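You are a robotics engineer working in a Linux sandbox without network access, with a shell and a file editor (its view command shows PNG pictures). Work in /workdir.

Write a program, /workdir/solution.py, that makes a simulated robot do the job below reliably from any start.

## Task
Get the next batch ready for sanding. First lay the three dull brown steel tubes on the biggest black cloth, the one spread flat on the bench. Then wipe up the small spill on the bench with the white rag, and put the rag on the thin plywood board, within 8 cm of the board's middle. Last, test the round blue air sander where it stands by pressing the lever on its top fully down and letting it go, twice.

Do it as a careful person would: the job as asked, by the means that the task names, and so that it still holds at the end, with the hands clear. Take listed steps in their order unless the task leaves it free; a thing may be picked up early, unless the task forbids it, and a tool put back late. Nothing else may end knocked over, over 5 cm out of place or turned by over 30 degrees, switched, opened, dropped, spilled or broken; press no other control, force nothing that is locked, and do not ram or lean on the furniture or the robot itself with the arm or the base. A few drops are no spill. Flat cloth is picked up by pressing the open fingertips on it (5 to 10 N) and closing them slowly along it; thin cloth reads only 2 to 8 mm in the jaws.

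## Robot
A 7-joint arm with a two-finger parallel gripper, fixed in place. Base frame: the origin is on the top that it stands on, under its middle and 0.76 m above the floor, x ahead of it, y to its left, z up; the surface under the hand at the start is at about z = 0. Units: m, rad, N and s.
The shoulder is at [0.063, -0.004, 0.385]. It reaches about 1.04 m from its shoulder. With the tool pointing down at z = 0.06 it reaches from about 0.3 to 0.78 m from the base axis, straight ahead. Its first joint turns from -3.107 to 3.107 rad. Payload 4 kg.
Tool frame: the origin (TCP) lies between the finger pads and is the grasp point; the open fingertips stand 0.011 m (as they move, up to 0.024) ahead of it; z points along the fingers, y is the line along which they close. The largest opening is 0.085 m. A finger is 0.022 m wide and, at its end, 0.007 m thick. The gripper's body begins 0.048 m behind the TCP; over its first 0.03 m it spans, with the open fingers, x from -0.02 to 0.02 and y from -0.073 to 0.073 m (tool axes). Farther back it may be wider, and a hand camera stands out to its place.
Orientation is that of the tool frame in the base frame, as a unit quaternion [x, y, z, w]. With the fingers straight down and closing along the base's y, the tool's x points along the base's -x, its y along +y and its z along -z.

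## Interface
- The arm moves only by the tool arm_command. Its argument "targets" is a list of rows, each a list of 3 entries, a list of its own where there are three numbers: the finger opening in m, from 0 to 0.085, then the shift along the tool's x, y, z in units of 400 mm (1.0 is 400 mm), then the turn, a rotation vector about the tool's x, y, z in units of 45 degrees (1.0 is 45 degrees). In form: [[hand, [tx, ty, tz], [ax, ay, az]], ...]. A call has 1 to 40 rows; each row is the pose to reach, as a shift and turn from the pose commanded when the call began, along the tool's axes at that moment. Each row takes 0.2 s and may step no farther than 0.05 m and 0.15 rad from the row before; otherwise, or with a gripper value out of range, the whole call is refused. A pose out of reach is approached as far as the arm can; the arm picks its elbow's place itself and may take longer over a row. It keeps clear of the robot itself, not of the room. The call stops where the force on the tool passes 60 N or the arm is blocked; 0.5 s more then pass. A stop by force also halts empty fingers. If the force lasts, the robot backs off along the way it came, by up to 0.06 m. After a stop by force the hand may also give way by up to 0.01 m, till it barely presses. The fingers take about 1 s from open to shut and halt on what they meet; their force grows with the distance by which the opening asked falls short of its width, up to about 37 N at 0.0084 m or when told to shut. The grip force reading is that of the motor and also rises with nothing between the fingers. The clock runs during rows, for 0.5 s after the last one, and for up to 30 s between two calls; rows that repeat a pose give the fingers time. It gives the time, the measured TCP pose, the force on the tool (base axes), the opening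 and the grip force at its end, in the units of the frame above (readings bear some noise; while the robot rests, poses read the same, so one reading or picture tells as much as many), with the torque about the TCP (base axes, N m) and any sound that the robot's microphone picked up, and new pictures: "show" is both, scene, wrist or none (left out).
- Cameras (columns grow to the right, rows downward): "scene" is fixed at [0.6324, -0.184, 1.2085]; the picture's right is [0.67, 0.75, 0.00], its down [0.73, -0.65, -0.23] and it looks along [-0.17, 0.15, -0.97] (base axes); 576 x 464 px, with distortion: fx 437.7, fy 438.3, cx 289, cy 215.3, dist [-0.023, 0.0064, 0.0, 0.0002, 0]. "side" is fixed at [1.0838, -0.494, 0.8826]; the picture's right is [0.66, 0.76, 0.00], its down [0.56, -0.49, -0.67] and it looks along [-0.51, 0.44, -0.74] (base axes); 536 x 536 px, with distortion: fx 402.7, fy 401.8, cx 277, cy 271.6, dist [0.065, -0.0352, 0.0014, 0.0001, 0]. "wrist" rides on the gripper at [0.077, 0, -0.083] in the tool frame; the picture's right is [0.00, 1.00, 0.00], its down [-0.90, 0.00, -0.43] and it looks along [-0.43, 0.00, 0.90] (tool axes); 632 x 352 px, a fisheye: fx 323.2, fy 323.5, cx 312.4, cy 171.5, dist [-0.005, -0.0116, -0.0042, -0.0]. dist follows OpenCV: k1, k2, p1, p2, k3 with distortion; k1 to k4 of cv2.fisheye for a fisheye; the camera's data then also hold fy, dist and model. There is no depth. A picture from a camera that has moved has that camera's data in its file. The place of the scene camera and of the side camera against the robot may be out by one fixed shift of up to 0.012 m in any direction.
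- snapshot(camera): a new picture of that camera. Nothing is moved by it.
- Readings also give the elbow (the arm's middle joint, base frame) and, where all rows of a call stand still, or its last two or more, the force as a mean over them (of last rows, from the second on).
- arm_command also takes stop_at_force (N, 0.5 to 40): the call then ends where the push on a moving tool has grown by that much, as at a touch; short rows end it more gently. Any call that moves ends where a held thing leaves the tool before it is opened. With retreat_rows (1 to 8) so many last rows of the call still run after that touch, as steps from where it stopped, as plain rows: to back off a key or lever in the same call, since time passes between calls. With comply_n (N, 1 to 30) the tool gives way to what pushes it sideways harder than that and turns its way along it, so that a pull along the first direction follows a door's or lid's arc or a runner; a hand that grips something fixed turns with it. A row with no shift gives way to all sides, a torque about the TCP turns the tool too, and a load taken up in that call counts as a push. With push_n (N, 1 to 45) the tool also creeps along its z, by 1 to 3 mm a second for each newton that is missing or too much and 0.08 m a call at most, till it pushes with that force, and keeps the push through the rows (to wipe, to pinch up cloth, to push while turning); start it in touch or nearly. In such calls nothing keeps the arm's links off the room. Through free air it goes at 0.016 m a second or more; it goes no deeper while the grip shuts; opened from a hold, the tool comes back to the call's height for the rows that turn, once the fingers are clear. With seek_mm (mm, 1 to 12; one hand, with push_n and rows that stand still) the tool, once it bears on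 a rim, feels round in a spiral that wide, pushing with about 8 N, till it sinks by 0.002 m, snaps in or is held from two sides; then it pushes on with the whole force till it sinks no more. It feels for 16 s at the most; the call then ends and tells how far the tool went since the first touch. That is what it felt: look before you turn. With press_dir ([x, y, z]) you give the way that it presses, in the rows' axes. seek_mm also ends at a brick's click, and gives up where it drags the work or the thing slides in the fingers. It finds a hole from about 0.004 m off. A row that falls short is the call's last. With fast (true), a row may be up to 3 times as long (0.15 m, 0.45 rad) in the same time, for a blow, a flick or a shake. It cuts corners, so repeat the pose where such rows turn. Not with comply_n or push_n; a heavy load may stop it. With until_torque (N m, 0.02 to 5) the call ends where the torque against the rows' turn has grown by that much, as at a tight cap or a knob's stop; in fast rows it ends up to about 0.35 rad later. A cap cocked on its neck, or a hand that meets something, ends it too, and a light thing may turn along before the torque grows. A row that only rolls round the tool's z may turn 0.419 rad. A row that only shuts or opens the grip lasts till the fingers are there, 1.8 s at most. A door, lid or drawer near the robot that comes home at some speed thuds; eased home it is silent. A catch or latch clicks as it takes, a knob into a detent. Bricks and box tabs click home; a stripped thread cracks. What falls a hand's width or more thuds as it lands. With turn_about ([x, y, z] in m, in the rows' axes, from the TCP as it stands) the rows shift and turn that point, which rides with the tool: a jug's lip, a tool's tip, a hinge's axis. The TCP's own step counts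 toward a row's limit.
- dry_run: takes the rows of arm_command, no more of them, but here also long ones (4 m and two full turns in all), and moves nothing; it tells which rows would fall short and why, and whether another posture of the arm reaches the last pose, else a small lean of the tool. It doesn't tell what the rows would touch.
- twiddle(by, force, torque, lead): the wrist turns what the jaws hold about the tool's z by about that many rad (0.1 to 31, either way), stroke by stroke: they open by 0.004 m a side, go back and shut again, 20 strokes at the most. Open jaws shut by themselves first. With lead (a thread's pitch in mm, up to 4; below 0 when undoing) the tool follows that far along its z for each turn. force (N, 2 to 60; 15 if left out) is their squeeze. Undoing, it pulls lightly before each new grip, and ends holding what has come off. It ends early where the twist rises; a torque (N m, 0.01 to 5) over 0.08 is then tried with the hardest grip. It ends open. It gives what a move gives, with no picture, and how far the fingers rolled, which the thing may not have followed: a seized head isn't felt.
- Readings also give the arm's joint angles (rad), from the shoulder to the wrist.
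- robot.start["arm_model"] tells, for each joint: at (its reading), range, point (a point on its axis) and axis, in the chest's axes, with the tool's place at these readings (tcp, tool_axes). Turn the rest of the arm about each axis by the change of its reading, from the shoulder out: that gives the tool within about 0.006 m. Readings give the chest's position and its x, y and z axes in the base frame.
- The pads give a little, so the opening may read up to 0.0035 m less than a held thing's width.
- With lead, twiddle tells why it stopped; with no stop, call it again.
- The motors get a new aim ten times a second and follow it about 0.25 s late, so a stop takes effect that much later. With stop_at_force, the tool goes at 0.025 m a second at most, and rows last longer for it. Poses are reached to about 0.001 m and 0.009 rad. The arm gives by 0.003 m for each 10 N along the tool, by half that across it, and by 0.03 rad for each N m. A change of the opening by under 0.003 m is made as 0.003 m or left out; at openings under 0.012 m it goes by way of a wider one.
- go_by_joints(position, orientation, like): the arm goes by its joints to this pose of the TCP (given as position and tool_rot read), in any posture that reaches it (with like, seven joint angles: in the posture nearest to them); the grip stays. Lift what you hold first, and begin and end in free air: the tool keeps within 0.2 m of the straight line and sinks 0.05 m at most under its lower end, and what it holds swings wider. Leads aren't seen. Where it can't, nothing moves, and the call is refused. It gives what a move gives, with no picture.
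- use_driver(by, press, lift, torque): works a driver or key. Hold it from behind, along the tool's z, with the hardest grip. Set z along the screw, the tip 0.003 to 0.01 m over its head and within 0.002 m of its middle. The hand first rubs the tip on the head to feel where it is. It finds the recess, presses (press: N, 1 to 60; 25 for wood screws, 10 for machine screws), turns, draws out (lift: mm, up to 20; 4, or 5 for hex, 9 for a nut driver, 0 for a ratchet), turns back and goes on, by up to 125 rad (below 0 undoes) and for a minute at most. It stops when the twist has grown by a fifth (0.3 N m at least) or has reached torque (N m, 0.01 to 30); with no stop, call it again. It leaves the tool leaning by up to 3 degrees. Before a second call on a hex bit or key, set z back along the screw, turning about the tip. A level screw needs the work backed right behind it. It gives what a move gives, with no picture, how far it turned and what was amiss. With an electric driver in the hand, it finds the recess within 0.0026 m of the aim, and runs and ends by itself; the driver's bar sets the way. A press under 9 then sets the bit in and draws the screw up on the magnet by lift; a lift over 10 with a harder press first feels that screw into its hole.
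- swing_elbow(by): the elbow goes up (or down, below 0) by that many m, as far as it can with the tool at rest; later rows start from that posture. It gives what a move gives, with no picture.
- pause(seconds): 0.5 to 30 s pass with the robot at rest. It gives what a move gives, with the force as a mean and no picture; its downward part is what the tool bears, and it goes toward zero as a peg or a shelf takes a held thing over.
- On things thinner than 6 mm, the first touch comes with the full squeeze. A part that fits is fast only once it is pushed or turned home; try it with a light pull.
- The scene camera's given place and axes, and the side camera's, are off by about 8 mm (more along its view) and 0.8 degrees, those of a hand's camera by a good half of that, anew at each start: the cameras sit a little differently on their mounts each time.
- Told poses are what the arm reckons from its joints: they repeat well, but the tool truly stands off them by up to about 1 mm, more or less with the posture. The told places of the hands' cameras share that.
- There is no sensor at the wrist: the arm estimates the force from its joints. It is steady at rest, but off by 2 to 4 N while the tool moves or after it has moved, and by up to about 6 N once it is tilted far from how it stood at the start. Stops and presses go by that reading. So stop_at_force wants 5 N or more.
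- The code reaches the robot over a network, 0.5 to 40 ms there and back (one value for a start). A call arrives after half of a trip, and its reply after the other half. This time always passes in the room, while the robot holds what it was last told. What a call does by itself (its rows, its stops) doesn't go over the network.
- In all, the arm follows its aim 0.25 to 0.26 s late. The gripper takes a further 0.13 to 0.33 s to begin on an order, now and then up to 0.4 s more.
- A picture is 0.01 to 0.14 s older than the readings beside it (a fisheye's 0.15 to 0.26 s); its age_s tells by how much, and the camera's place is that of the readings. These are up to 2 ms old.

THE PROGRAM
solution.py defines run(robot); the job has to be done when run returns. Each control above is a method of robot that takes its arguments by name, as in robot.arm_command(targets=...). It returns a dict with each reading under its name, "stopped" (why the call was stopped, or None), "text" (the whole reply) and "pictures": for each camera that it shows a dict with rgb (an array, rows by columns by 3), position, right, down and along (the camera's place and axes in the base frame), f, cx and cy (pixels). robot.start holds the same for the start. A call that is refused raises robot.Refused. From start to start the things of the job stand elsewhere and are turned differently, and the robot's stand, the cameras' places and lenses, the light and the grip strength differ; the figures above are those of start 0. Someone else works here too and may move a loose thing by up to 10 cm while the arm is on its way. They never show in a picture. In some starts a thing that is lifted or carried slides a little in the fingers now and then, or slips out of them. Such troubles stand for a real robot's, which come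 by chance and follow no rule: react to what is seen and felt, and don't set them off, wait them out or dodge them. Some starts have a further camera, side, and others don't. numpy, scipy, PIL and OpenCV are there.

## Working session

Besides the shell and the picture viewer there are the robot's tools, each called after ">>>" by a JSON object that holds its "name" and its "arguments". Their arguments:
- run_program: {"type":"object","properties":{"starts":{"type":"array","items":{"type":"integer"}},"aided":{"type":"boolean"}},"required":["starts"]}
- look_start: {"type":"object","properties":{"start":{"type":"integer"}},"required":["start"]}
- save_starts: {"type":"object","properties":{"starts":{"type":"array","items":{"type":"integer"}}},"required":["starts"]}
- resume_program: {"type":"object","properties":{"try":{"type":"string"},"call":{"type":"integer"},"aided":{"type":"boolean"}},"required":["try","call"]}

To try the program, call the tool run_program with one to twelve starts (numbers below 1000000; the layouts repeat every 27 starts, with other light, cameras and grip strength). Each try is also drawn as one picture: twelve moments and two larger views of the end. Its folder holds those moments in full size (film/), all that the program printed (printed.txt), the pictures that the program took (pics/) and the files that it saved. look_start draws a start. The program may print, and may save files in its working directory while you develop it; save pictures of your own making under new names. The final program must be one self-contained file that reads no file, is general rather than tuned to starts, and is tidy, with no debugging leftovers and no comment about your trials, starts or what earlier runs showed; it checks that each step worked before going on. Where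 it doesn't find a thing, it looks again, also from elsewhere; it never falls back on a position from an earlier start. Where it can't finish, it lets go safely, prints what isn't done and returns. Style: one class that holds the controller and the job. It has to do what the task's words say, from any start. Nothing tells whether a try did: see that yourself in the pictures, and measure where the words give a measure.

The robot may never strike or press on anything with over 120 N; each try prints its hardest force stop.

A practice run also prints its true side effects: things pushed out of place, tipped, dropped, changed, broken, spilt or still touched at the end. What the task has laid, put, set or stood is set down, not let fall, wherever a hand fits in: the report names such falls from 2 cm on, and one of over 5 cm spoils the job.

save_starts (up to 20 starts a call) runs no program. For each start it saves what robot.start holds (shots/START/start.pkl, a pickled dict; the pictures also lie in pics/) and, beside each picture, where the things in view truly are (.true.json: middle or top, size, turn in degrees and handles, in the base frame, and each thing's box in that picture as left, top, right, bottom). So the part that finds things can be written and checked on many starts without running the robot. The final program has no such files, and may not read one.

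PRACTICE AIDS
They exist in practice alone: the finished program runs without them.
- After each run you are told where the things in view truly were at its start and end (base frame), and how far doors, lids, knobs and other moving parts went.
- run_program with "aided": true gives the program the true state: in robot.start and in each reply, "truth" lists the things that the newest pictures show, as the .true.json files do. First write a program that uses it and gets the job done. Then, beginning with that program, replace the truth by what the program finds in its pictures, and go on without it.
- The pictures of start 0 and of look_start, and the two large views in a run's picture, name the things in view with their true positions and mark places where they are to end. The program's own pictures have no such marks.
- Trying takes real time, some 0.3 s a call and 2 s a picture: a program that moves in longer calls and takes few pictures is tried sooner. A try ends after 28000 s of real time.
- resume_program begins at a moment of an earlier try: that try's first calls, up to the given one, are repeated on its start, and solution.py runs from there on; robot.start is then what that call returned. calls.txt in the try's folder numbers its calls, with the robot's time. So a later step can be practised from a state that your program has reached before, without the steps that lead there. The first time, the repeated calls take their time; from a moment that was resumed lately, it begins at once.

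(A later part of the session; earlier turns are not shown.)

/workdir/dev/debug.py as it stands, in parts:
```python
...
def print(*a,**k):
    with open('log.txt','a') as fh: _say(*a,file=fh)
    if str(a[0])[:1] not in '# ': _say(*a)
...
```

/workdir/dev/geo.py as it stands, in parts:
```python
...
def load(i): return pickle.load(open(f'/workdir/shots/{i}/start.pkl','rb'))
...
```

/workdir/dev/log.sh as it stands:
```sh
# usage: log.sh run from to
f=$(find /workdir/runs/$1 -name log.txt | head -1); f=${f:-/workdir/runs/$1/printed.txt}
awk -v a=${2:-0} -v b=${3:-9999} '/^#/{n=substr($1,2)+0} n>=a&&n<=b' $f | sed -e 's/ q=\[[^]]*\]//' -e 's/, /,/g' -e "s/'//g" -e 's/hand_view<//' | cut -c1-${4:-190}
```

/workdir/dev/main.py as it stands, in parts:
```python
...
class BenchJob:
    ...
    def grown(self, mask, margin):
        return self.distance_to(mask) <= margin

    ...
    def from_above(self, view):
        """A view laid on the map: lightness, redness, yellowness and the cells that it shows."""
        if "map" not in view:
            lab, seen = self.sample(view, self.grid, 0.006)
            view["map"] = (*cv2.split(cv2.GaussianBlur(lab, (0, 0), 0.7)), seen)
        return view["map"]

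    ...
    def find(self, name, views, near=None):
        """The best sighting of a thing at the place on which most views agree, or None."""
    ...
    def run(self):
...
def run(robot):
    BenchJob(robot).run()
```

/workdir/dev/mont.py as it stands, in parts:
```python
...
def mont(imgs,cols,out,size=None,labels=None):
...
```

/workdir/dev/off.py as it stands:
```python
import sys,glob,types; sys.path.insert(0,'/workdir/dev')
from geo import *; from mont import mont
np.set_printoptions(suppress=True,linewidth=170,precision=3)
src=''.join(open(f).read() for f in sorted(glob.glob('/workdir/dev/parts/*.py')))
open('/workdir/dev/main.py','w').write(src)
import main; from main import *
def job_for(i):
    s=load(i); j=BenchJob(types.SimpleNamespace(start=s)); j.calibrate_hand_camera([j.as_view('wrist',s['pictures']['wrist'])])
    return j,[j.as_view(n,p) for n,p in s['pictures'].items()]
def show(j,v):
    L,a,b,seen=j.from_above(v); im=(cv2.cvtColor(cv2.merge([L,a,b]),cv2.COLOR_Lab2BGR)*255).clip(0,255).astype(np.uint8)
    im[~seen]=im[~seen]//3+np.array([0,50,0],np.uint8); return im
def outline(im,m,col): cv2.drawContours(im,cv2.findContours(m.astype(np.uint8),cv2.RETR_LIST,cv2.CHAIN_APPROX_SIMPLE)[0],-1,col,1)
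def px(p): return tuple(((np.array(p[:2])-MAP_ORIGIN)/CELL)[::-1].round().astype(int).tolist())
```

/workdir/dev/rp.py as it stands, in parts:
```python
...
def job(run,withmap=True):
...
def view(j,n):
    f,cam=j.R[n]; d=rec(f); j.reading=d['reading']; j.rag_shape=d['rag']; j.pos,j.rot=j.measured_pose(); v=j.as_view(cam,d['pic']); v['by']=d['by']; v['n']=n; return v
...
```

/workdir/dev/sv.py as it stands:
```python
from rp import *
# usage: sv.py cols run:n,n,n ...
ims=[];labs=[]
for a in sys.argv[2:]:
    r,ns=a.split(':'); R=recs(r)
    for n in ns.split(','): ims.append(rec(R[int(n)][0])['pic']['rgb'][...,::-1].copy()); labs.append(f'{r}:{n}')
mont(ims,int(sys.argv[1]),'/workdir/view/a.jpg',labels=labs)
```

View /workdir/view/a.jpg

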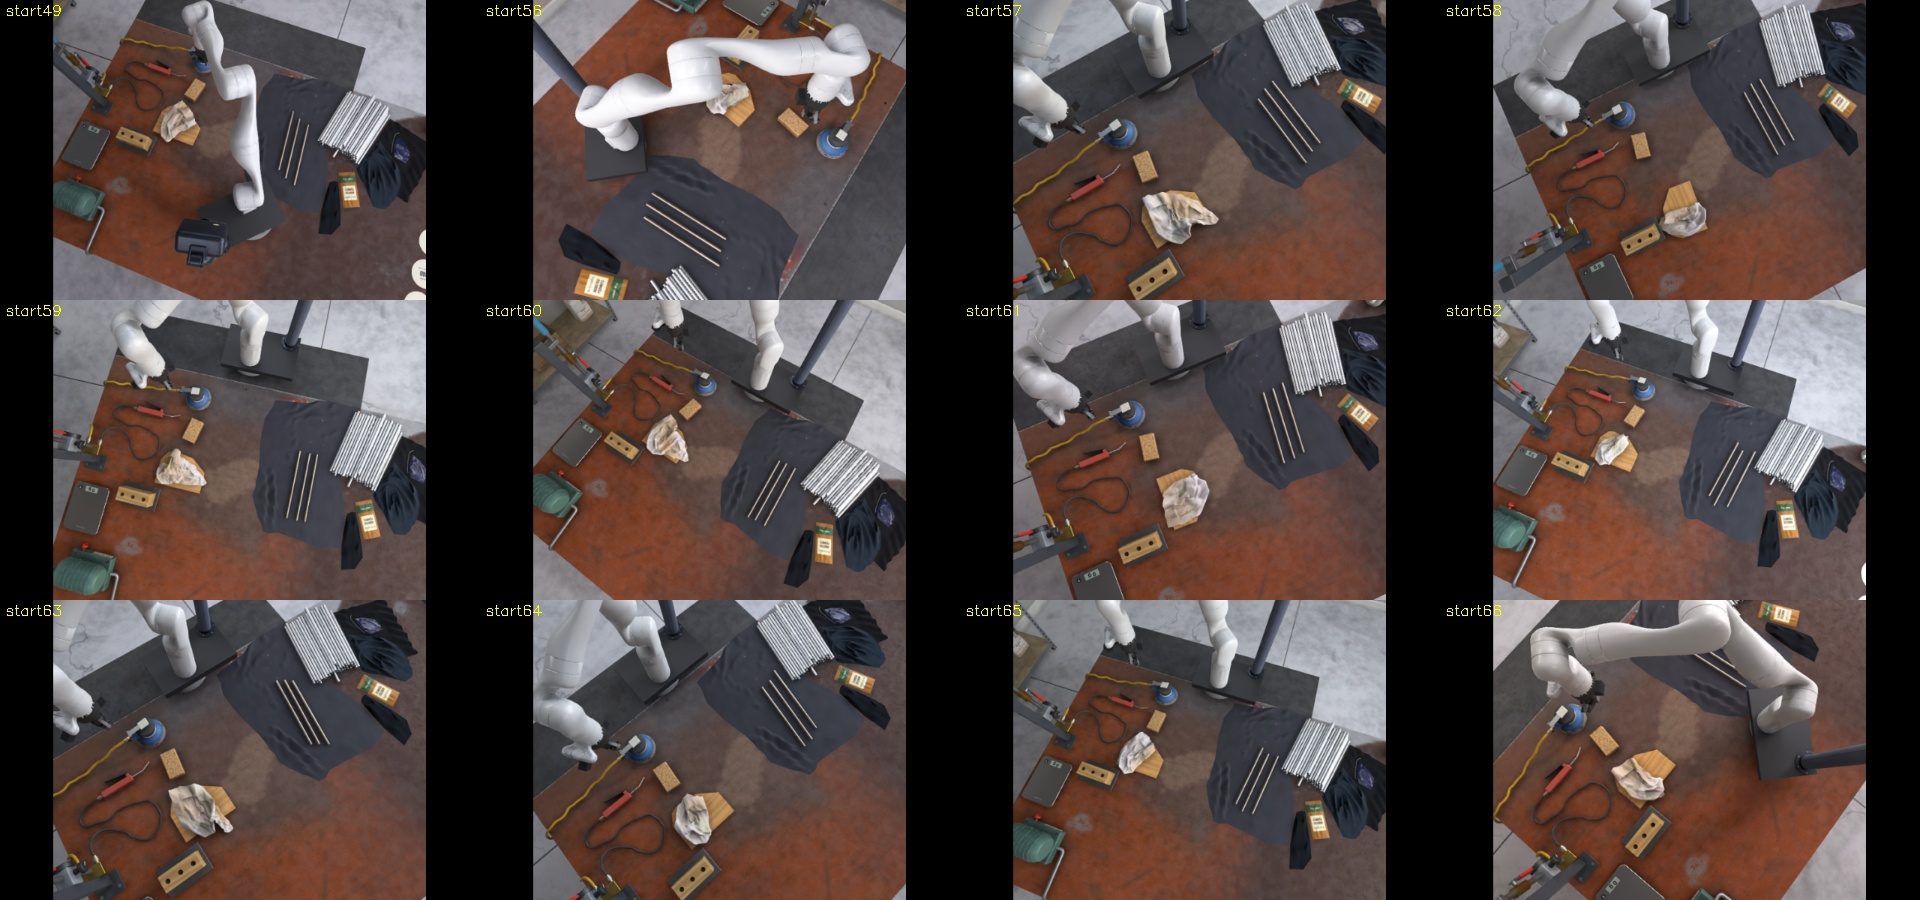

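View /workdir/runs/013_start61/film.png

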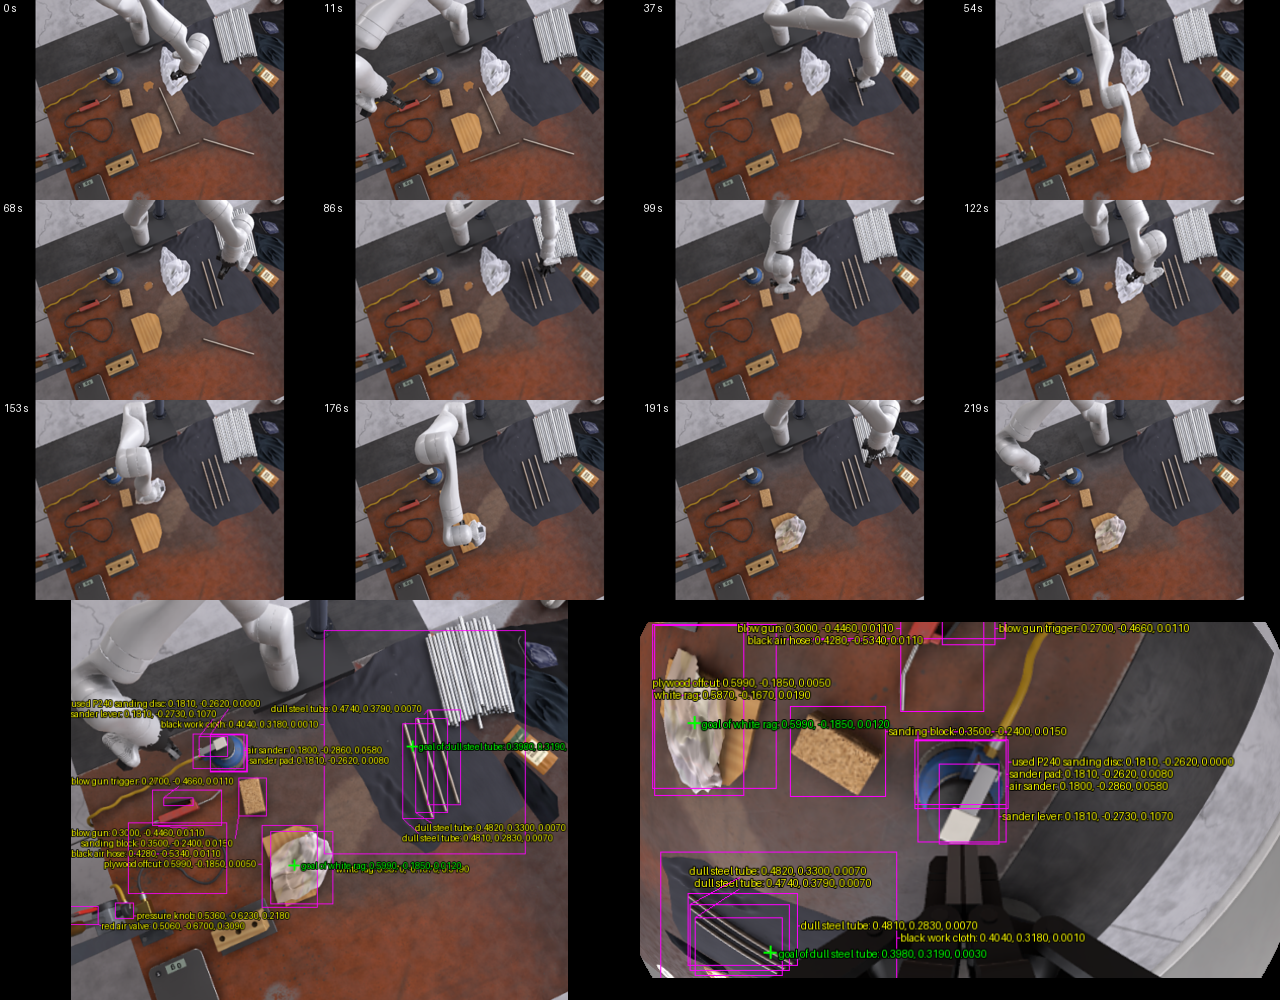

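View /workdir/start0/pics/000_scene.png

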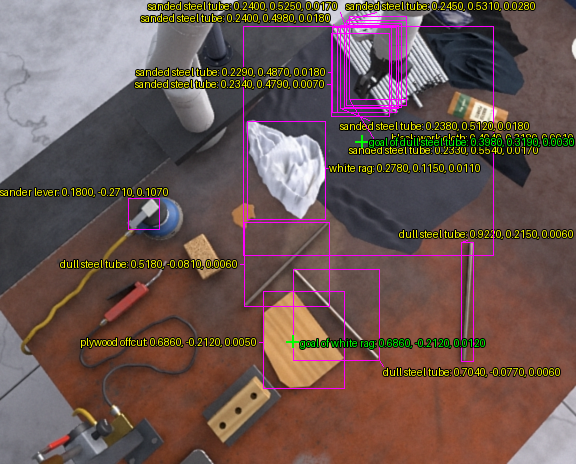

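```bash
cd /workdir; bash dev/log.sh 013_start59 12 135 170 | grep -v "look \|^#[0-9]* travel" | head -150
```

```text
   > sight_along_tube  {centre: [0.6263,0.0289],angle: 0.0022}
   > plan_grasp  {shape: [0.0,0.0,0.0,0.0],firm: True}
   > sight_along_tube  {centre: [0.6263,0.0304],angle: 0.0022}
#17 grip_tube<move_tube t=23.7 p=[0.6259,0.0303,0.0419] F=[0.5,-0.5,0.2] w=0.0284 
#18 glide<touch t=25.6 p=[0.6261,0.0306,0.0242] F=[-0.4,-0.2,0.1] w=0.0284 [touch]
#19 grip_tube<move_tube t=27.7 p=[0.6262,0.0304,0.0258] F=[0.8,0.1,1.3] w=0.0124 
   > grip_tube  True
#20 move_tube<lay_tubes t=32.3 p=[0.584,0.3796,0.0655] F=[2.2,-1.9,-0.7] w=0.0124 
#21 glide<touch t=35.3 p=[0.5845,0.3801,0.0272] F=[0.3,0.6,2.3] w=0.0124 [touch]
#22 move_tube<lay_tubes t=37.0 p=[0.584,0.3798,0.0268] F=[1.2,0.4,0.4] w=0.0275 
   > update_tubes  [[0.5913,0.3805,180.0,0.7],[0.8783,0.1542,30.9,0.7],[0.6882,-0.0271,0.5,0.8]]
   > plan_grasp  {shape: [0.0,0.0,0.0,0.0],firm: True}
   > sight_along_tube  {centre: [0.6841,-0.0203],angle: 0.0026}
   > plan_grasp  {shape: [0.0,0.0,0.0,0.0],firm: True}
   > sight_along_tube  {centre: [0.6841,-0.0193],angle: 0.0026}
#31 grip_tube<move_tube t=46.4 p=[0.6841,-0.0196,0.0415] F=[-0.6,-0.8,-0.2] w=0.0275 
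#32 glide<touch t=48.1 p=[0.6835,-0.0194,0.0243] F=[0.2,-1.1,1.6] w=0.0275 [touch]
#33 grip_tube<move_tube t=50.5 p=[0.6843,-0.019,0.0265] F=[-0.6,0.3,1.5] w=0.0124 
   > grip_tube  True
#34 move_tube<lay_tubes t=54.8 p=[0.5837,0.3313,0.0664] F=[0.4,-2.2,0.3] w=0.0124 
#35 glide<touch t=57.8 p=[0.5841,0.3323,0.027] F=[0.3,-1.2,0.6] w=0.0124 [touch]
#36 move_tube<lay_tubes t=59.7 p=[0.5841,0.3323,0.0269] F=[0.3,-1.2,0.5] w=0.0275 
   > update_tubes  [[0.5841,0.3323,180.0,0.8],[0.8783,0.1542,30.9,0.7],[0.5912,0.3715,0.5,0.7]]
   > plan_grasp  {shape: [0.0,3.1416,0.4189,0.0],firm: True}
   > sight_along_tube  {centre: [0.8805,0.1622],angle: -2.6159}
   > plan_grasp  {shape: [0.0,3.1416,0.4189,0.0],firm: True}
   > sight_along_tube  {centre: [0.8805,0.1622],angle: -2.6087}
#45 grip_tube<move_tube t=70.1 p=[0.8671,0.1546,0.0427] F=[0.2,-1.6,-1.3] w=0.0281 
#46 glide<touch t=71.9 p=[0.8743,0.1577,0.027] F=[-0.7,-1.0,-0.6] w=0.0281 [touch]
#47 grip_tube<move_tube t=74.3 p=[0.8738,0.1587,0.0279] F=[0.9,-2.2,-0.2] w=0.0127 
   > grip_tube  True
#48 move_tube<lay_tubes t=79.2 p=[0.576,0.415,0.0683] F=[0.6,0.0,-2.5] w=0.0124 
#49 glide<touch t=82.2 p=[0.576,0.4164,0.0304] F=[0.2,-1.8,0.3] w=0.0124 [touch]
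#50 move_tube<lay_tubes t=84.3 p=[0.5759,0.4163,0.0302] F=[0.1,-1.6,-0.1] w=0.0281 
   > update_tubes  [[0.5895,0.3324,0.0,0.8],[0.5911,0.3802,179.9,0.8],[0.5879,0.4172,0.1,0.8]]
   > lay_tubes  True
   > find spill {centre: [0.432,-0.0303],whole: 1.0,area: 0.003,score: 2.1839}
   > find board {centre: [0.6597,-0.2069],whole: 1.0,area: 0.0327,score: 1.7818}
   > find rag {centre: [0.4093,0.1613],whole: 1.0,area: 0.0423,score: 1.6488}
   > plan_pinch  [[0.408,0.104],1.3376]
   > still_there  True
#63 glide<pinch t=101.6 p=[0.4079,0.1039,0.0486] F=[2.1,-0.5,0.4] w=0.0605 
#64 glide<touch t=104.0 p=[0.4083,0.1034,0.0206] F=[0.0,0.1,0.9] w=0.0605 [touch]
#65 pinch<pick_rag t=112.5 p=[0.409,0.1039,0.0257] F=[-1.2,-2.0,8.2] w=0.0024 
#66 glide<pick_rag t=113.7 p=[0.408,0.1032,0.0421] F=[0.6,-0.7,0.6] w=0.0024 
#67 glide<pick_rag t=115.2 p=[0.4063,0.0375,0.0298] F=[-0.9,0.3,0.1] w=0.0024 
#68 set_opening<release_rag t=117.1 p=[0.4068,0.038,0.0296] F=[-0.1,-0.8,0.0] w=0.0605 
   > find rag {centre: [0.4076,0.0897],whole: 1.0,area: 0.0392,score: 1.6389}
   > plan_pinch  [[0.408,0.088],1.2949]
   > still_there  True
#73 glide<pinch t=123.4 p=[0.4082,0.0887,0.0487] F=[-0.4,1.8,0.8] w=0.0605 
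#74 glide<touch t=125.8 p=[0.4086,0.0888,0.0206] F=[1.9,-1.1,3.5] w=0.0605 [touch]
#75 pinch<pick_rag t=130.1 p=[0.4098,0.0886,0.027] F=[1.8,-0.7,7.2] w=0.0027 
#76 glide<pick_rag t=131.6 p=[0.4078,0.0886,0.0742] F=[0.9,-2.4,0.7] w=0.0027 
   > rag_yaw  1.2188
#79 glide<rub t=138.1 p=[0.486,-0.034,0.0417] F=[-0.3,-1.6,1.0] w=0.0027 
#80 glide<touch t=139.8 p=[0.4869,-0.0344,0.0274] F=[0.7,-0.6,2.4] w=0.0027 [touch]
#81 rub<wipe_spill t=148.3 p=[0.4602,-0.0341,0.0264] F=[-0.5,-2.8,8.6] w=0.0027 
#82 rub<wipe_spill t=156.9 p=[0.4592,-0.0503,0.0265] F=[-2.5,-2.4,8.4] w=0.0027 
#83 rub<wipe_spill t=160.6 p=[0.4469,-0.0362,0.0265] F=[0.4,-3.2,10.7] w=0.0027 
#84 glide<rub t=162.4 p=[0.4474,-0.0343,0.2046] F=[2.1,-1.1,0.5] w=0.0027 
   > find_smears  []
   > find_smears  []
   > find_smears  []
   > wipe_spill  True
   > refit_board  [0.6597,-0.2069]
   > rag_yaw  -0.5322
   > refit_board  [0.6597,-0.2069]
#99 lower_rag_onto_board<put_rag_on_board t=176.1 p=[0.6578,-0.2066,0.05] F=[0.9,0.3,0.4] w=0.0027 
#100 glide<touch t=177.8 p=[0.6587,-0.2073,0.0384] F=[1.5,-0.7,2.1] w=0.0027 [touch]
#101 set_opening<release_rag t=179.7 p=[0.6575,-0.2063,0.0375] F=[-0.4,-1.4,0.9] w=0.0605 
   > find rag {centre: [0.6599,-0.1128],whole: 1.0,area: 0.0124,score: 0.575}
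   > refit_board  [0.6597,-0.2069]
   > find rag {centre: [0.6734,-0.1754],whole: 1.0,area: 0.0276,score: 1.6494}
   > plan_pinch  [[0.656,-0.16],-1.3095]
   > still_there  True
#111 glide<pinch t=187.7 p=[0.655,-0.1586,0.048] F=[0.3,-0.2,0.3] w=0.0605 
#112 glide<touch t=189.6 p=[0.6559,-0.159,0.0298] F=[1.2,0.5,3.2] w=0.0605 [touch]
#113 pinch<pick_rag t=193.9 p=[0.6569,-0.1601,0.0352] F=[-1.1,-0.1,7.0] w=0.0043 
#114 glide<pick_rag t=195.3 p=[0.6548,-0.1587,0.0806] F=[0.6,0.2,-0.7] w=0.0024 
   > refit_board  [0.6597,-0.2069]
   > rag_yaw  -1.6322
   > refit_board  [0.6597,-0.2069]
#125 lower_rag_onto_board<put_rag_on_board t=206.2 p=[0.6492,-0.1884,0.0505] F=[1.3,-0.6,1.3] w=0.0024 
#126 glide<touch t=208.0 p=[0.65,-0.1886,0.0388] F=[-0.8,0.0,3.6] w=0.0024 [touch]
#127 set_opening<release_rag t=209.9 p=[0.649,-0.1882,0.0374] F=[0.0,-0.9,0.9] w=0.0599 
   > find rag {centre: [0.639,-0.2685],whole: 1.0,area: 0.0129,score: 0.6268}
   > refit_board  [0.6597,-0.2069]
   > find rag {centre: [0.6384,-0.2676],whole: 1.0,area: 0.0122,score: 0.6025}
   > plan_pinch  [[0.64,-0.272],-1.4857]
```

```bash
cd /workdir; bash dev/log.sh 013_start59 101 210 150 | grep "look\|>" | grep -v refit | head -60; for r in runs/013_*; do echo $r $(grep "find rag" $r/log.txt | sed -e 's/.*area.: //' -e 's/,.*//' | tr '\n' ' ') ; done; cat dev/rp.py
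```

```text
#103 look inspect<put_rag_on_board
   > find rag {centre: [0.6599,-0.1128],whole: 1.0,area: 0.0124,score: 0.575}
#105 look all_views<put_rag_on_board<run
#108 look inspect<pick_rag
   > find rag {centre: [0.6734,-0.1754],whole: 1.0,area: 0.0276,score: 1.6494}
   > plan_pinch  [[0.656,-0.16],-1.3095]
#110 look pinch<pick_rag
   > still_there  True
#116 look look_past_rag<put_rag_on_board
#117 travel<look_past_rag t=199.3 p=[0.4191,-0.3072,0.3632] F=[-0.4,-1.3,0.8] w=0.0024 
#118 look look_past_rag<put_rag_on_board
#119 travel<look_past_rag t=201.9 p=[0.4567,-0.1291,0.3632] F=[0.6,-1.3,-0.1] w=0.0024 
#120 look look_past_rag<put_rag_on_board
   > rag_yaw  -1.6322
#123 look all_views<lower_rag_onto_board<put_rag_on_board
#129 look inspect<put_rag_on_board
   > find rag {centre: [0.639,-0.2685],whole: 1.0,area: 0.0129,score: 0.6268}
#131 look all_views<put_rag_on_board<run
#134 look inspect<pick_rag
   > find rag {centre: [0.6384,-0.2676],whole: 1.0,area: 0.0122,score: 0.6025}
   > plan_pinch  [[0.64,-0.272],-1.4857]
#136 look pinch<pick_rag
   > still_there  True
#142 look look_past_rag<put_rag_on_board
#143 travel<look_past_rag t=229.7 p=[0.7122,-0.1487,0.364] F=[0.2,-1.4,0.9] w=0.0019 
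#144 look look_past_rag<put_rag_on_board
#145 travel<look_past_rag t=230.9 p=[0.7229,-0.0953,0.3642] F=[0.3,-1.1,1.5] w=0.0019 
#146 look look_past_rag<put_rag_on_board
   > rag_yaw  -0.5322
#149 look all_views<lower_rag_onto_board<put_rag_on_board
#155 look inspect<put_rag_on_board
   > find rag {centre: [0.5671,-0.159],whole: 1.0,area: 0.0114,score: 0.4906}
#157 look all_views<put_rag_on_board<run
#160 look inspect<pick_rag
   > find rag {centre: [0.6145,-0.1795],whole: 1.0,area: 0.0222,score: 1.4482}
   > plan_pinch  [[0.68,-0.184],0.2351]
#162 look pinch<pick_rag
   > still_there  True
#168 look look_past_rag<put_rag_on_board
#169 travel<look_past_rag t=258.3 p=[0.6049,-0.0783,0.2337] F=[1.2,-0.9,0.2] w=0.0024 
#170 look look_past_rag<put_rag_on_board
   > rag_yaw  -0.9322
#173 look all_views<lower_rag_onto_board<put_rag_on_board
#179 look inspect<put_rag_on_board
   > find rag {centre: [0.6697,-0.1904],whole: 1.0,area: 0.0167,score: 0.94}
#181 look all_views<put_rag_on_board<run
   > put_rag_on_board  True
#184 look check_work<run
   > find_smears  []
#185 travel<look_for_tubes t=275.5 p=[0.5081,0.3615,0.347] F=[-0.2,-0.2,0.0] w=0.0853 
#187 look all_views<look_for_tubes<check_work
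   > update_tubes  [[0.5911,0.3324,179.9,0.8],[0.5911,0.3805,179.9,0.8],[0.5879,0.4082,0.6,0.8]]
   > lay_tubes  True
#190 look inspect<hover_over_lever
   > find sander {centre: [0.3056,-0.2239],whole: 1.0,area: 0.004,score: 2.0526}
#191 look hover_over_lever<test_sander
   > find_lever_pad  [0.2809,-0.2082]
#193 look hover_over_lever<test_sander
   > find_lever_pad  [0.2813,-0.2077]
   > press_lever  True
runs/013_start49 0.0426 0.0423 0.0429 0.0408 0.0256
runs/013_start56 0.0419 0.0419 0.0429 0.0398 0.0163
runs/013_start57 0.0423 0.0423 0.0422 0.0411 0.0266
runs/013_start58 0.0433 0.0435 0.0422 0.0411 0.0192
runs/013_start59 0.0424 0.0424 0.0423 0.0392 0.0124 0.0276 0.0129 0.0122 0.0114 0.0222 0.0167
runs/013_start60 0.0439 0.0439 0.0422 0.0409 0.0163
runs/013_start61 0.0432 0.0432 0.0423 0.0402 0.0304
runs/013_start62 0.0422 0.0422 0.0427 0.0409 0.0163
runs/013_start63 0.0431 0.0431 0.0417 0.0408 0.0156
runs/013_start64 0.0426 0.0426 0.0423 0.0408 0.0208
runs/013_start65 0.0443 0.0442 0.0422 0.0405 0.024
runs/013_start66 0.0425 0.0425 0.0428 0.0414 0.0214
from off import *
import os,re
def folder(n): return n if os.path.isdir(n) else glob.glob(f'/workdir/runs/{n}')[0]
def recs(run):
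    out={}
    for f in sorted(glob.glob(folder(run)+'/**/v*.pkl',recursive=True)):
        n,cam=re.search(r'v(\d+)_(\w+)\.pkl',f).groups(); out[int(n)]=(f,cam)
    return out
def rec(f):
    d=pickle.load(open(f,'rb')); d['pic']['rgb']=cv2.imdecode(np.frombuffer(d['jpg'],np.uint8),1); return d
def job(run,withmap=True):
    s=load(int(re.search(r'start(\d+)',folder(run)).group(1))%27); j=BenchJob(types.SimpleNamespace(start=s)); j.R=recs(run)
    for d in (j.camera_shift,j.camera_gain):
        for c in {c for _,c in j.R.values()}: d.setdefault(c,d['wrist'].copy())
        for c in set(d)-{c for _,c in j.R.values()}: del d[c]
    m=glob.glob(folder(run)+'/**/map.pkl',recursive=True)
    if withmap and m: j.__dict__.update(pickle.load(open(m[0],'rb')))
    if withmap and m and (j.camera_gain['wrist']==1).all():
        V=[view(j,n) for n in j.R if n<=12]
        for c in j.camera_gain: j.calibrate_colours(c,V)
    return j
def view(j,n):
    f,cam=j.R[n]; d=rec(f); j.reading=d['reading']; j.rag_shape=d['rag']; j.pos,j.rot=j.measured_pose(); v=j.as_view(cam,d['pic']); v['by']=d['by']; v['n']=n; return v
def mosaic(j,V):
    W=[j.from_above(v)[3]*j.sharpness(v,j.grid)**4 for v in V]; T=np.maximum(sum(W),1e-12)
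    lab=sum(w[...,None]*cv2.merge(j.from_above(v)[:3]) for w,v in zip(W,V))/T[...,None]
    return (cv2.cvtColor(lab.astype(np.float32),cv2.COLOR_Lab2BGR)*255).clip(0,255).astype(np.uint8)
def draw(j,im):
    outline(im,j.cloth,(255,255,0)); outline(im,j.clutter,(0,0,255))
    for t in j.things.values(): outline(im,t['mask'],(0,255,0))
    for t in j.tubes: P=j.along_tube(t['centre'],t['angle']); cv2.line(im,px(P[0]),px(P[-1]),(255,0,255),1)
    return im
```

```bash
cd /workdir/dev; ls ../runs/013_start59/*wrist.pkl | sed 's/.*\/v//; s/_wrist.pkl//' | tr '\n' ' '; PYTHONPATH=. python3 sv.py 2 013_start59:103,108,129,134
```

```text
003 007 011 014 016 025 028 030 039 042 044 053 056 058 060 062 070 072 085 087 089 091 092 094 097 103 105 108 110 116 118 120 123 129 131 134 136 142 144 146 149 155 157 160 162 168 170 173 179 181 184 187 190 191 193 Traceback (most recent call last):
  File "/workdir/dev/sv.py", line 1, in <module>
    from rp import *
  File "/workdir/dev/rp.py", line 1, in <module>
    from off import *
  File "/workdir/dev/off.py", line 2, in <module>
    from geo import *; from mont import mont
    ^^^^^^^^^^^^^^^^^
  File "/workdir/dev/geo.py", line 1, in <module>
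    import numpy as np, cv2, pickle, json
ModuleNotFoundError: No module named 'cv2'
```

View /workdir/view/a.jpg

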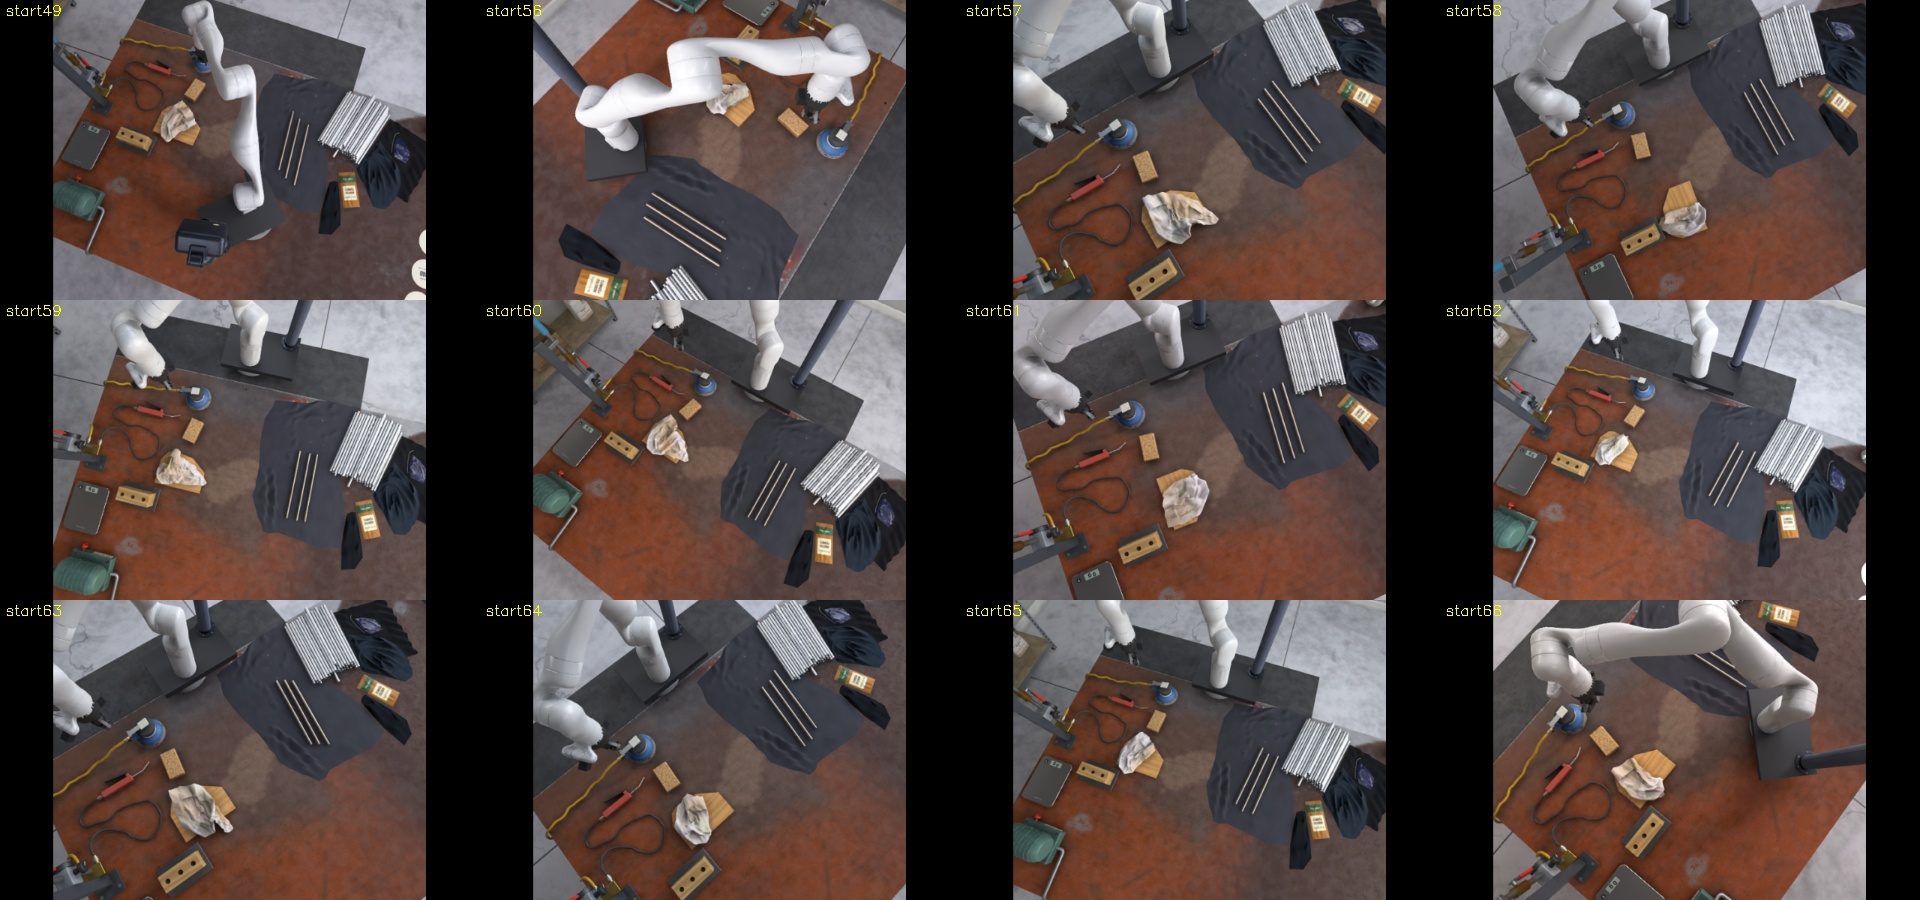

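```bash
cd /workdir/dev; echo $PYTHONPATH; cat off.py t10.py; python3 sv.py 3 013_start59:103,108,129,155,160,179
```

```text
import sys,glob,types; sys.path.insert(0,'/workdir/dev')
from geo import *; from mont import mont
np.set_printoptions(suppress=True,linewidth=170,precision=3)
src=''.join(open(f).read() for f in sorted(glob.glob('/workdir/dev/parts/*.py')))
open('/workdir/dev/main.py','w').write(src)
import main; from main import *
def job_for(i):
    s=load(i); j=BenchJob(types.SimpleNamespace(start=s)); j.calibrate_hand_camera([j.as_view('wrist',s['pictures']['wrist'])])
    return j,[j.as_view(n,p) for n,p in s['pictures'].items()]
def show(j,v):
    L,a,b,seen=j.from_above(v); im=(cv2.cvtColor(cv2.merge([L,a,b]),cv2.COLOR_Lab2BGR)*255).clip(0,255).astype(np.uint8)
    im[~seen]=im[~seen]//3+np.array([0,50,0],np.uint8); return im
def outline(im,m,col): cv2.drawContours(im,cv2.findContours(m.astype(np.uint8),cv2.RETR_LIST,cv2.CHAIN_APPROX_SIMPLE)[0],-1,col,1)
def px(p): return tuple(((np.array(p[:2])-MAP_ORIGIN)/CELL)[::-1].round().astype(int).tolist())
from rp import *
import sys
# rag sightings in all views of runs
for run in sys.argv[1:]:
    j=job(run); print(run)
    for n in j.R:
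        v=view(j,n)
        if j.rag_shape is not None or not any(b in ('survey','inspect','put_rag_on_board') for b in v['by']): continue
        print(' ',n,v['name'],[(*r['centre'].round(2).tolist(),round(r['area'],3),round(float(r['score']),2)) for r in j.rags_in(v)])
```

View /workdir/view/a.jpg

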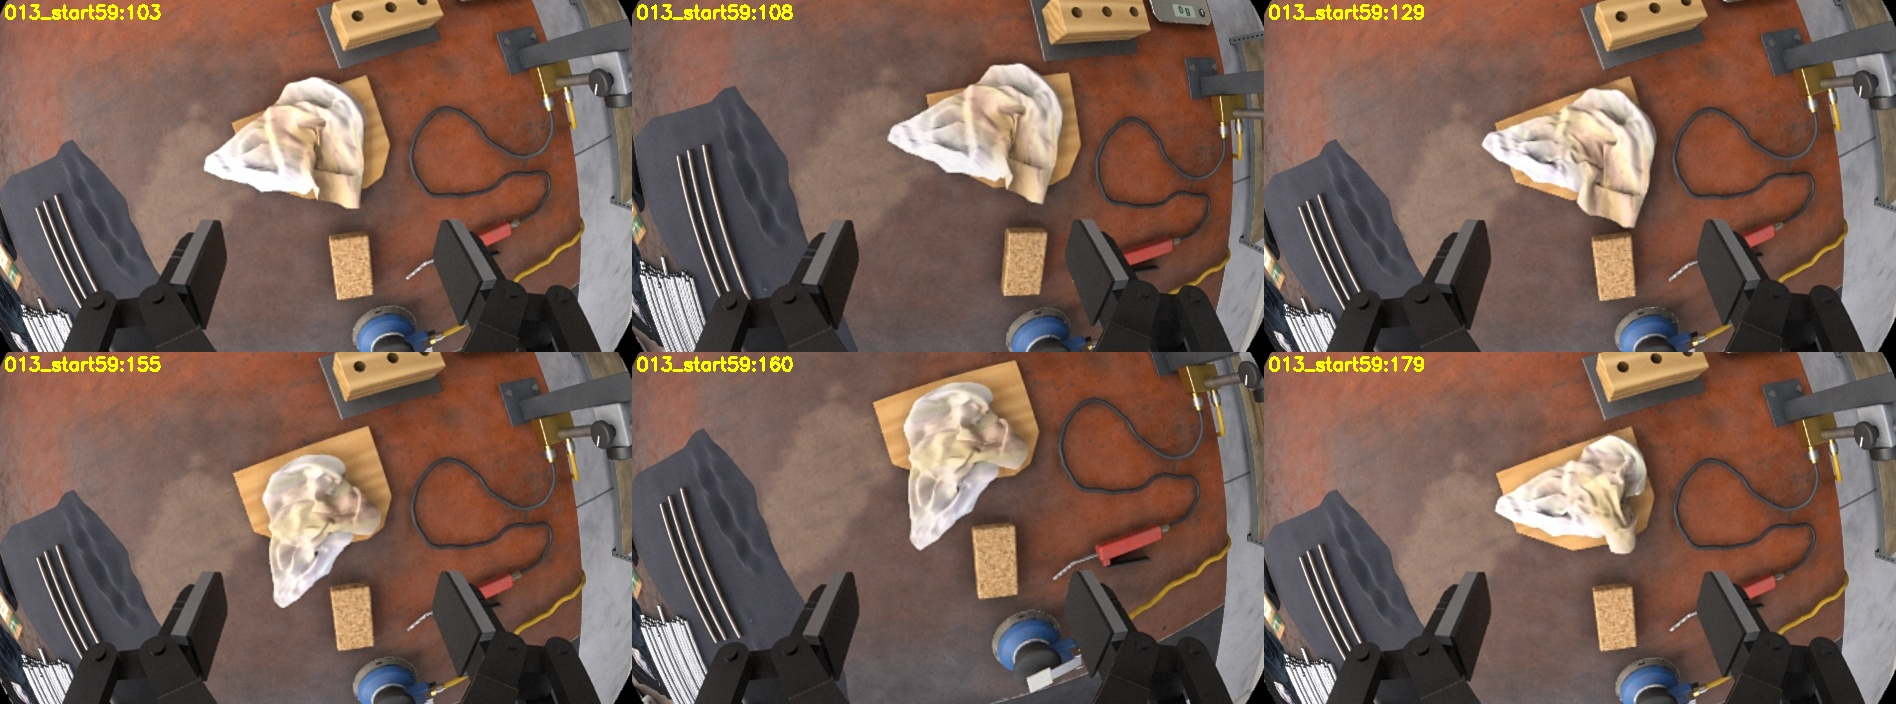

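```bash
cd /workdir/dev; cat > t14.py <<'E'
from rp import *
from multiprocessing import Pool
def one(run):
    j=job(run); out=[]; board=j.things['board']
    inner=~j.grown(~board['mask'],0.015); s=run[-11:]; tile=None
    for n in j.R:
        if n<=12:
            v=view(j,n); L,a,b,seen=j.from_above(v); m=inner&seen
            if m.sum()>0.8*inner.sum() and v['name'][:2] not in [o[:2] for o in out]: out.append(f"{v['name'][:2]} L{np.median(L[m]):.0f} a{np.median(a[m]):.0f} b{np.percentile(b[m],3):.0f} r{np.percentile((b/(L+16))[m],3):.2f}")
    for n in j.R:
        if j.R[n][1]!='wrist' or n<60: continue
        d=pickle.load(open(j.R[n][0],'rb'))
        if d['by'][1:3]==['inspect','put_rag_on_board']:
            v=view(j,n); L,a,b,seen=j.from_above(v); r=b/(L+16)
            c=np.array(px(board['centre']))[::-1]; sl=np.s_[c[0]-50:c[0]+50,c[1]-50:c[1]+50]
            im=show(j,v); im2=cv2.applyColorMap((np.clip(r/0.5,0,1)*255).astype(np.uint8),cv2.COLORMAP_JET)
            f=j.find('rag',[v],near=board['centre'])
            if f: outline(im,f['mask'],(0,255,0))
            tile=cv2.resize(np.hstack([im[sl],im2[sl]]),None,fx=1.5,fy=1.5); break
    return s+' '+' | '.join(out),tile
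runs=sorted(glob.glob('/workdir/runs/01[023]_*'))
with Pool(4) as p: res=p.map(one,runs)
for s,t in res: print(s)
mont([t for s,t in res if t is not None],6,'/workdir/view/a.jpg',labels=[s[:11] for s,t in res if t is not None])
E
python3 t14.py
```

```text
010_start11 wr L74 a13 b38 r0.43 | si L66 a13 b36 r0.44 | sc L69 a13 b37 r0.44
/010_start2 sc L61 a12 b33 r0.45 | si L61 a12 b33 r0.45
/010_start5 sc L66 a13 b36 r0.45 | si L61 a12 b34 r0.45 | wr L62 a12 b34 r0.45
/010_start9 sc L53 a11 b30 r0.45 | wr L67 a13 b35 r0.43 | si L56 a11 b31 r0.45
012_start44 sc L64 a13 b35 r0.44 | wr L59 a12 b33 r0.45 | si L68 a13 b37 r0.45
012_start45 sc L70 a13 b38 r0.44 | wr L56 a11 b32 r0.45 | si L63 a12 b35 r0.45
012_start46 sc L55 a12 b31 r0.46 | si L49 a11 b29 r0.46 | wr L60 a12 b33 r0.45
012_start47 sc L64 a12 b35 r0.44 | wr L70 a13 b37 r0.43 | si L68 a13 b36 r0.43
012_start48 sc L57 a11 b32 r0.45 | si L61 a12 b34 r0.45 | wr L64 a12 b35 r0.44
012_start49 sc L55 a12 b31 r0.45 | si L57 a12 b31 r0.44 | wr L63 a12 b34 r0.44
012_start50 sc L62 a12 b34 r0.44 | si L58 a12 b32 r0.45 | wr L71 a13 b38 r0.44
012_start51 sc L68 a13 b36 r0.43 | si L70 a13 b37 r0.42 | wr L76 a14 b39 r0.43
012_start52 sc L57 a11 b32 r0.44 | wr L66 a13 b35 r0.43 | si L65 a12 b35 r0.44
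012_start53 sc L68 a13 b37 r0.45 | wr L70 a13 b35 r0.41 | si L68 a13 b37 r0.44
012_start54 sc L57 a11 b33 r0.46 | wr L64 a12 b35 r0.44 | si L69 a14 b38 r0.45
012_start55 sc L64 a12 b35 r0.45 | wr L61 a12 b34 r0.46 | si L65 a13 b36 r0.45
013_start49 sc L55 a12 b31 r0.45 | si L57 a12 b31 r0.44 | wr L63 a12 b34 r0.44
013_start56 si L60 a12 b33 r0.44 | sc L62 a12 b34 r0.44
013_start57 sc L54 a12 b31 r0.46 | si L55 a12 b32 r0.46 | wr L60 a12 b33 r0.44
013_start58 sc L62 a12 b34 r0.44 | si L64 a12 b34 r0.44 | wr L68 a13 b37 r0.44
013_start59 sc L70 a13 b38 r0.45 | wr L80 a14 b41 r0.42 | si L65 a12 b35 r0.44
013_start60 sc L58 a12 b33 r0.46 | si L56 a11 b32 r0.45 | wr L62 a12 b34 r0.44
013_start61 sc L55 a11 b31 r0.45 | si L57 a11 b31 r0.44 | wr L64 a12 b35 r0.44
013_start62 sc L69 a13 b36 r0.43 | wr L84 a11 b40 r0.39 | si L71 a13 b37 r0.43
013_start63 sc L57 a12 b32 r0.45 | si L63 a12 b33 r0.43 | wr L64 a12 b35 r0.44
013_start64 sc L56 a11 b32 r0.44 | si L62 a12 b34 r0.44 | wr L67 a13 b36 r0.44
013_start65 sc L63 a12 b35 r0.45 | wr L69 a13 b37 r0.43 | si L55 a11 b30 r0.43
013_start66 sc L67 a13 b37 r0.45 | si L60 a12 b34 r0.45 | wr L62 a12 b34 r0.45
```

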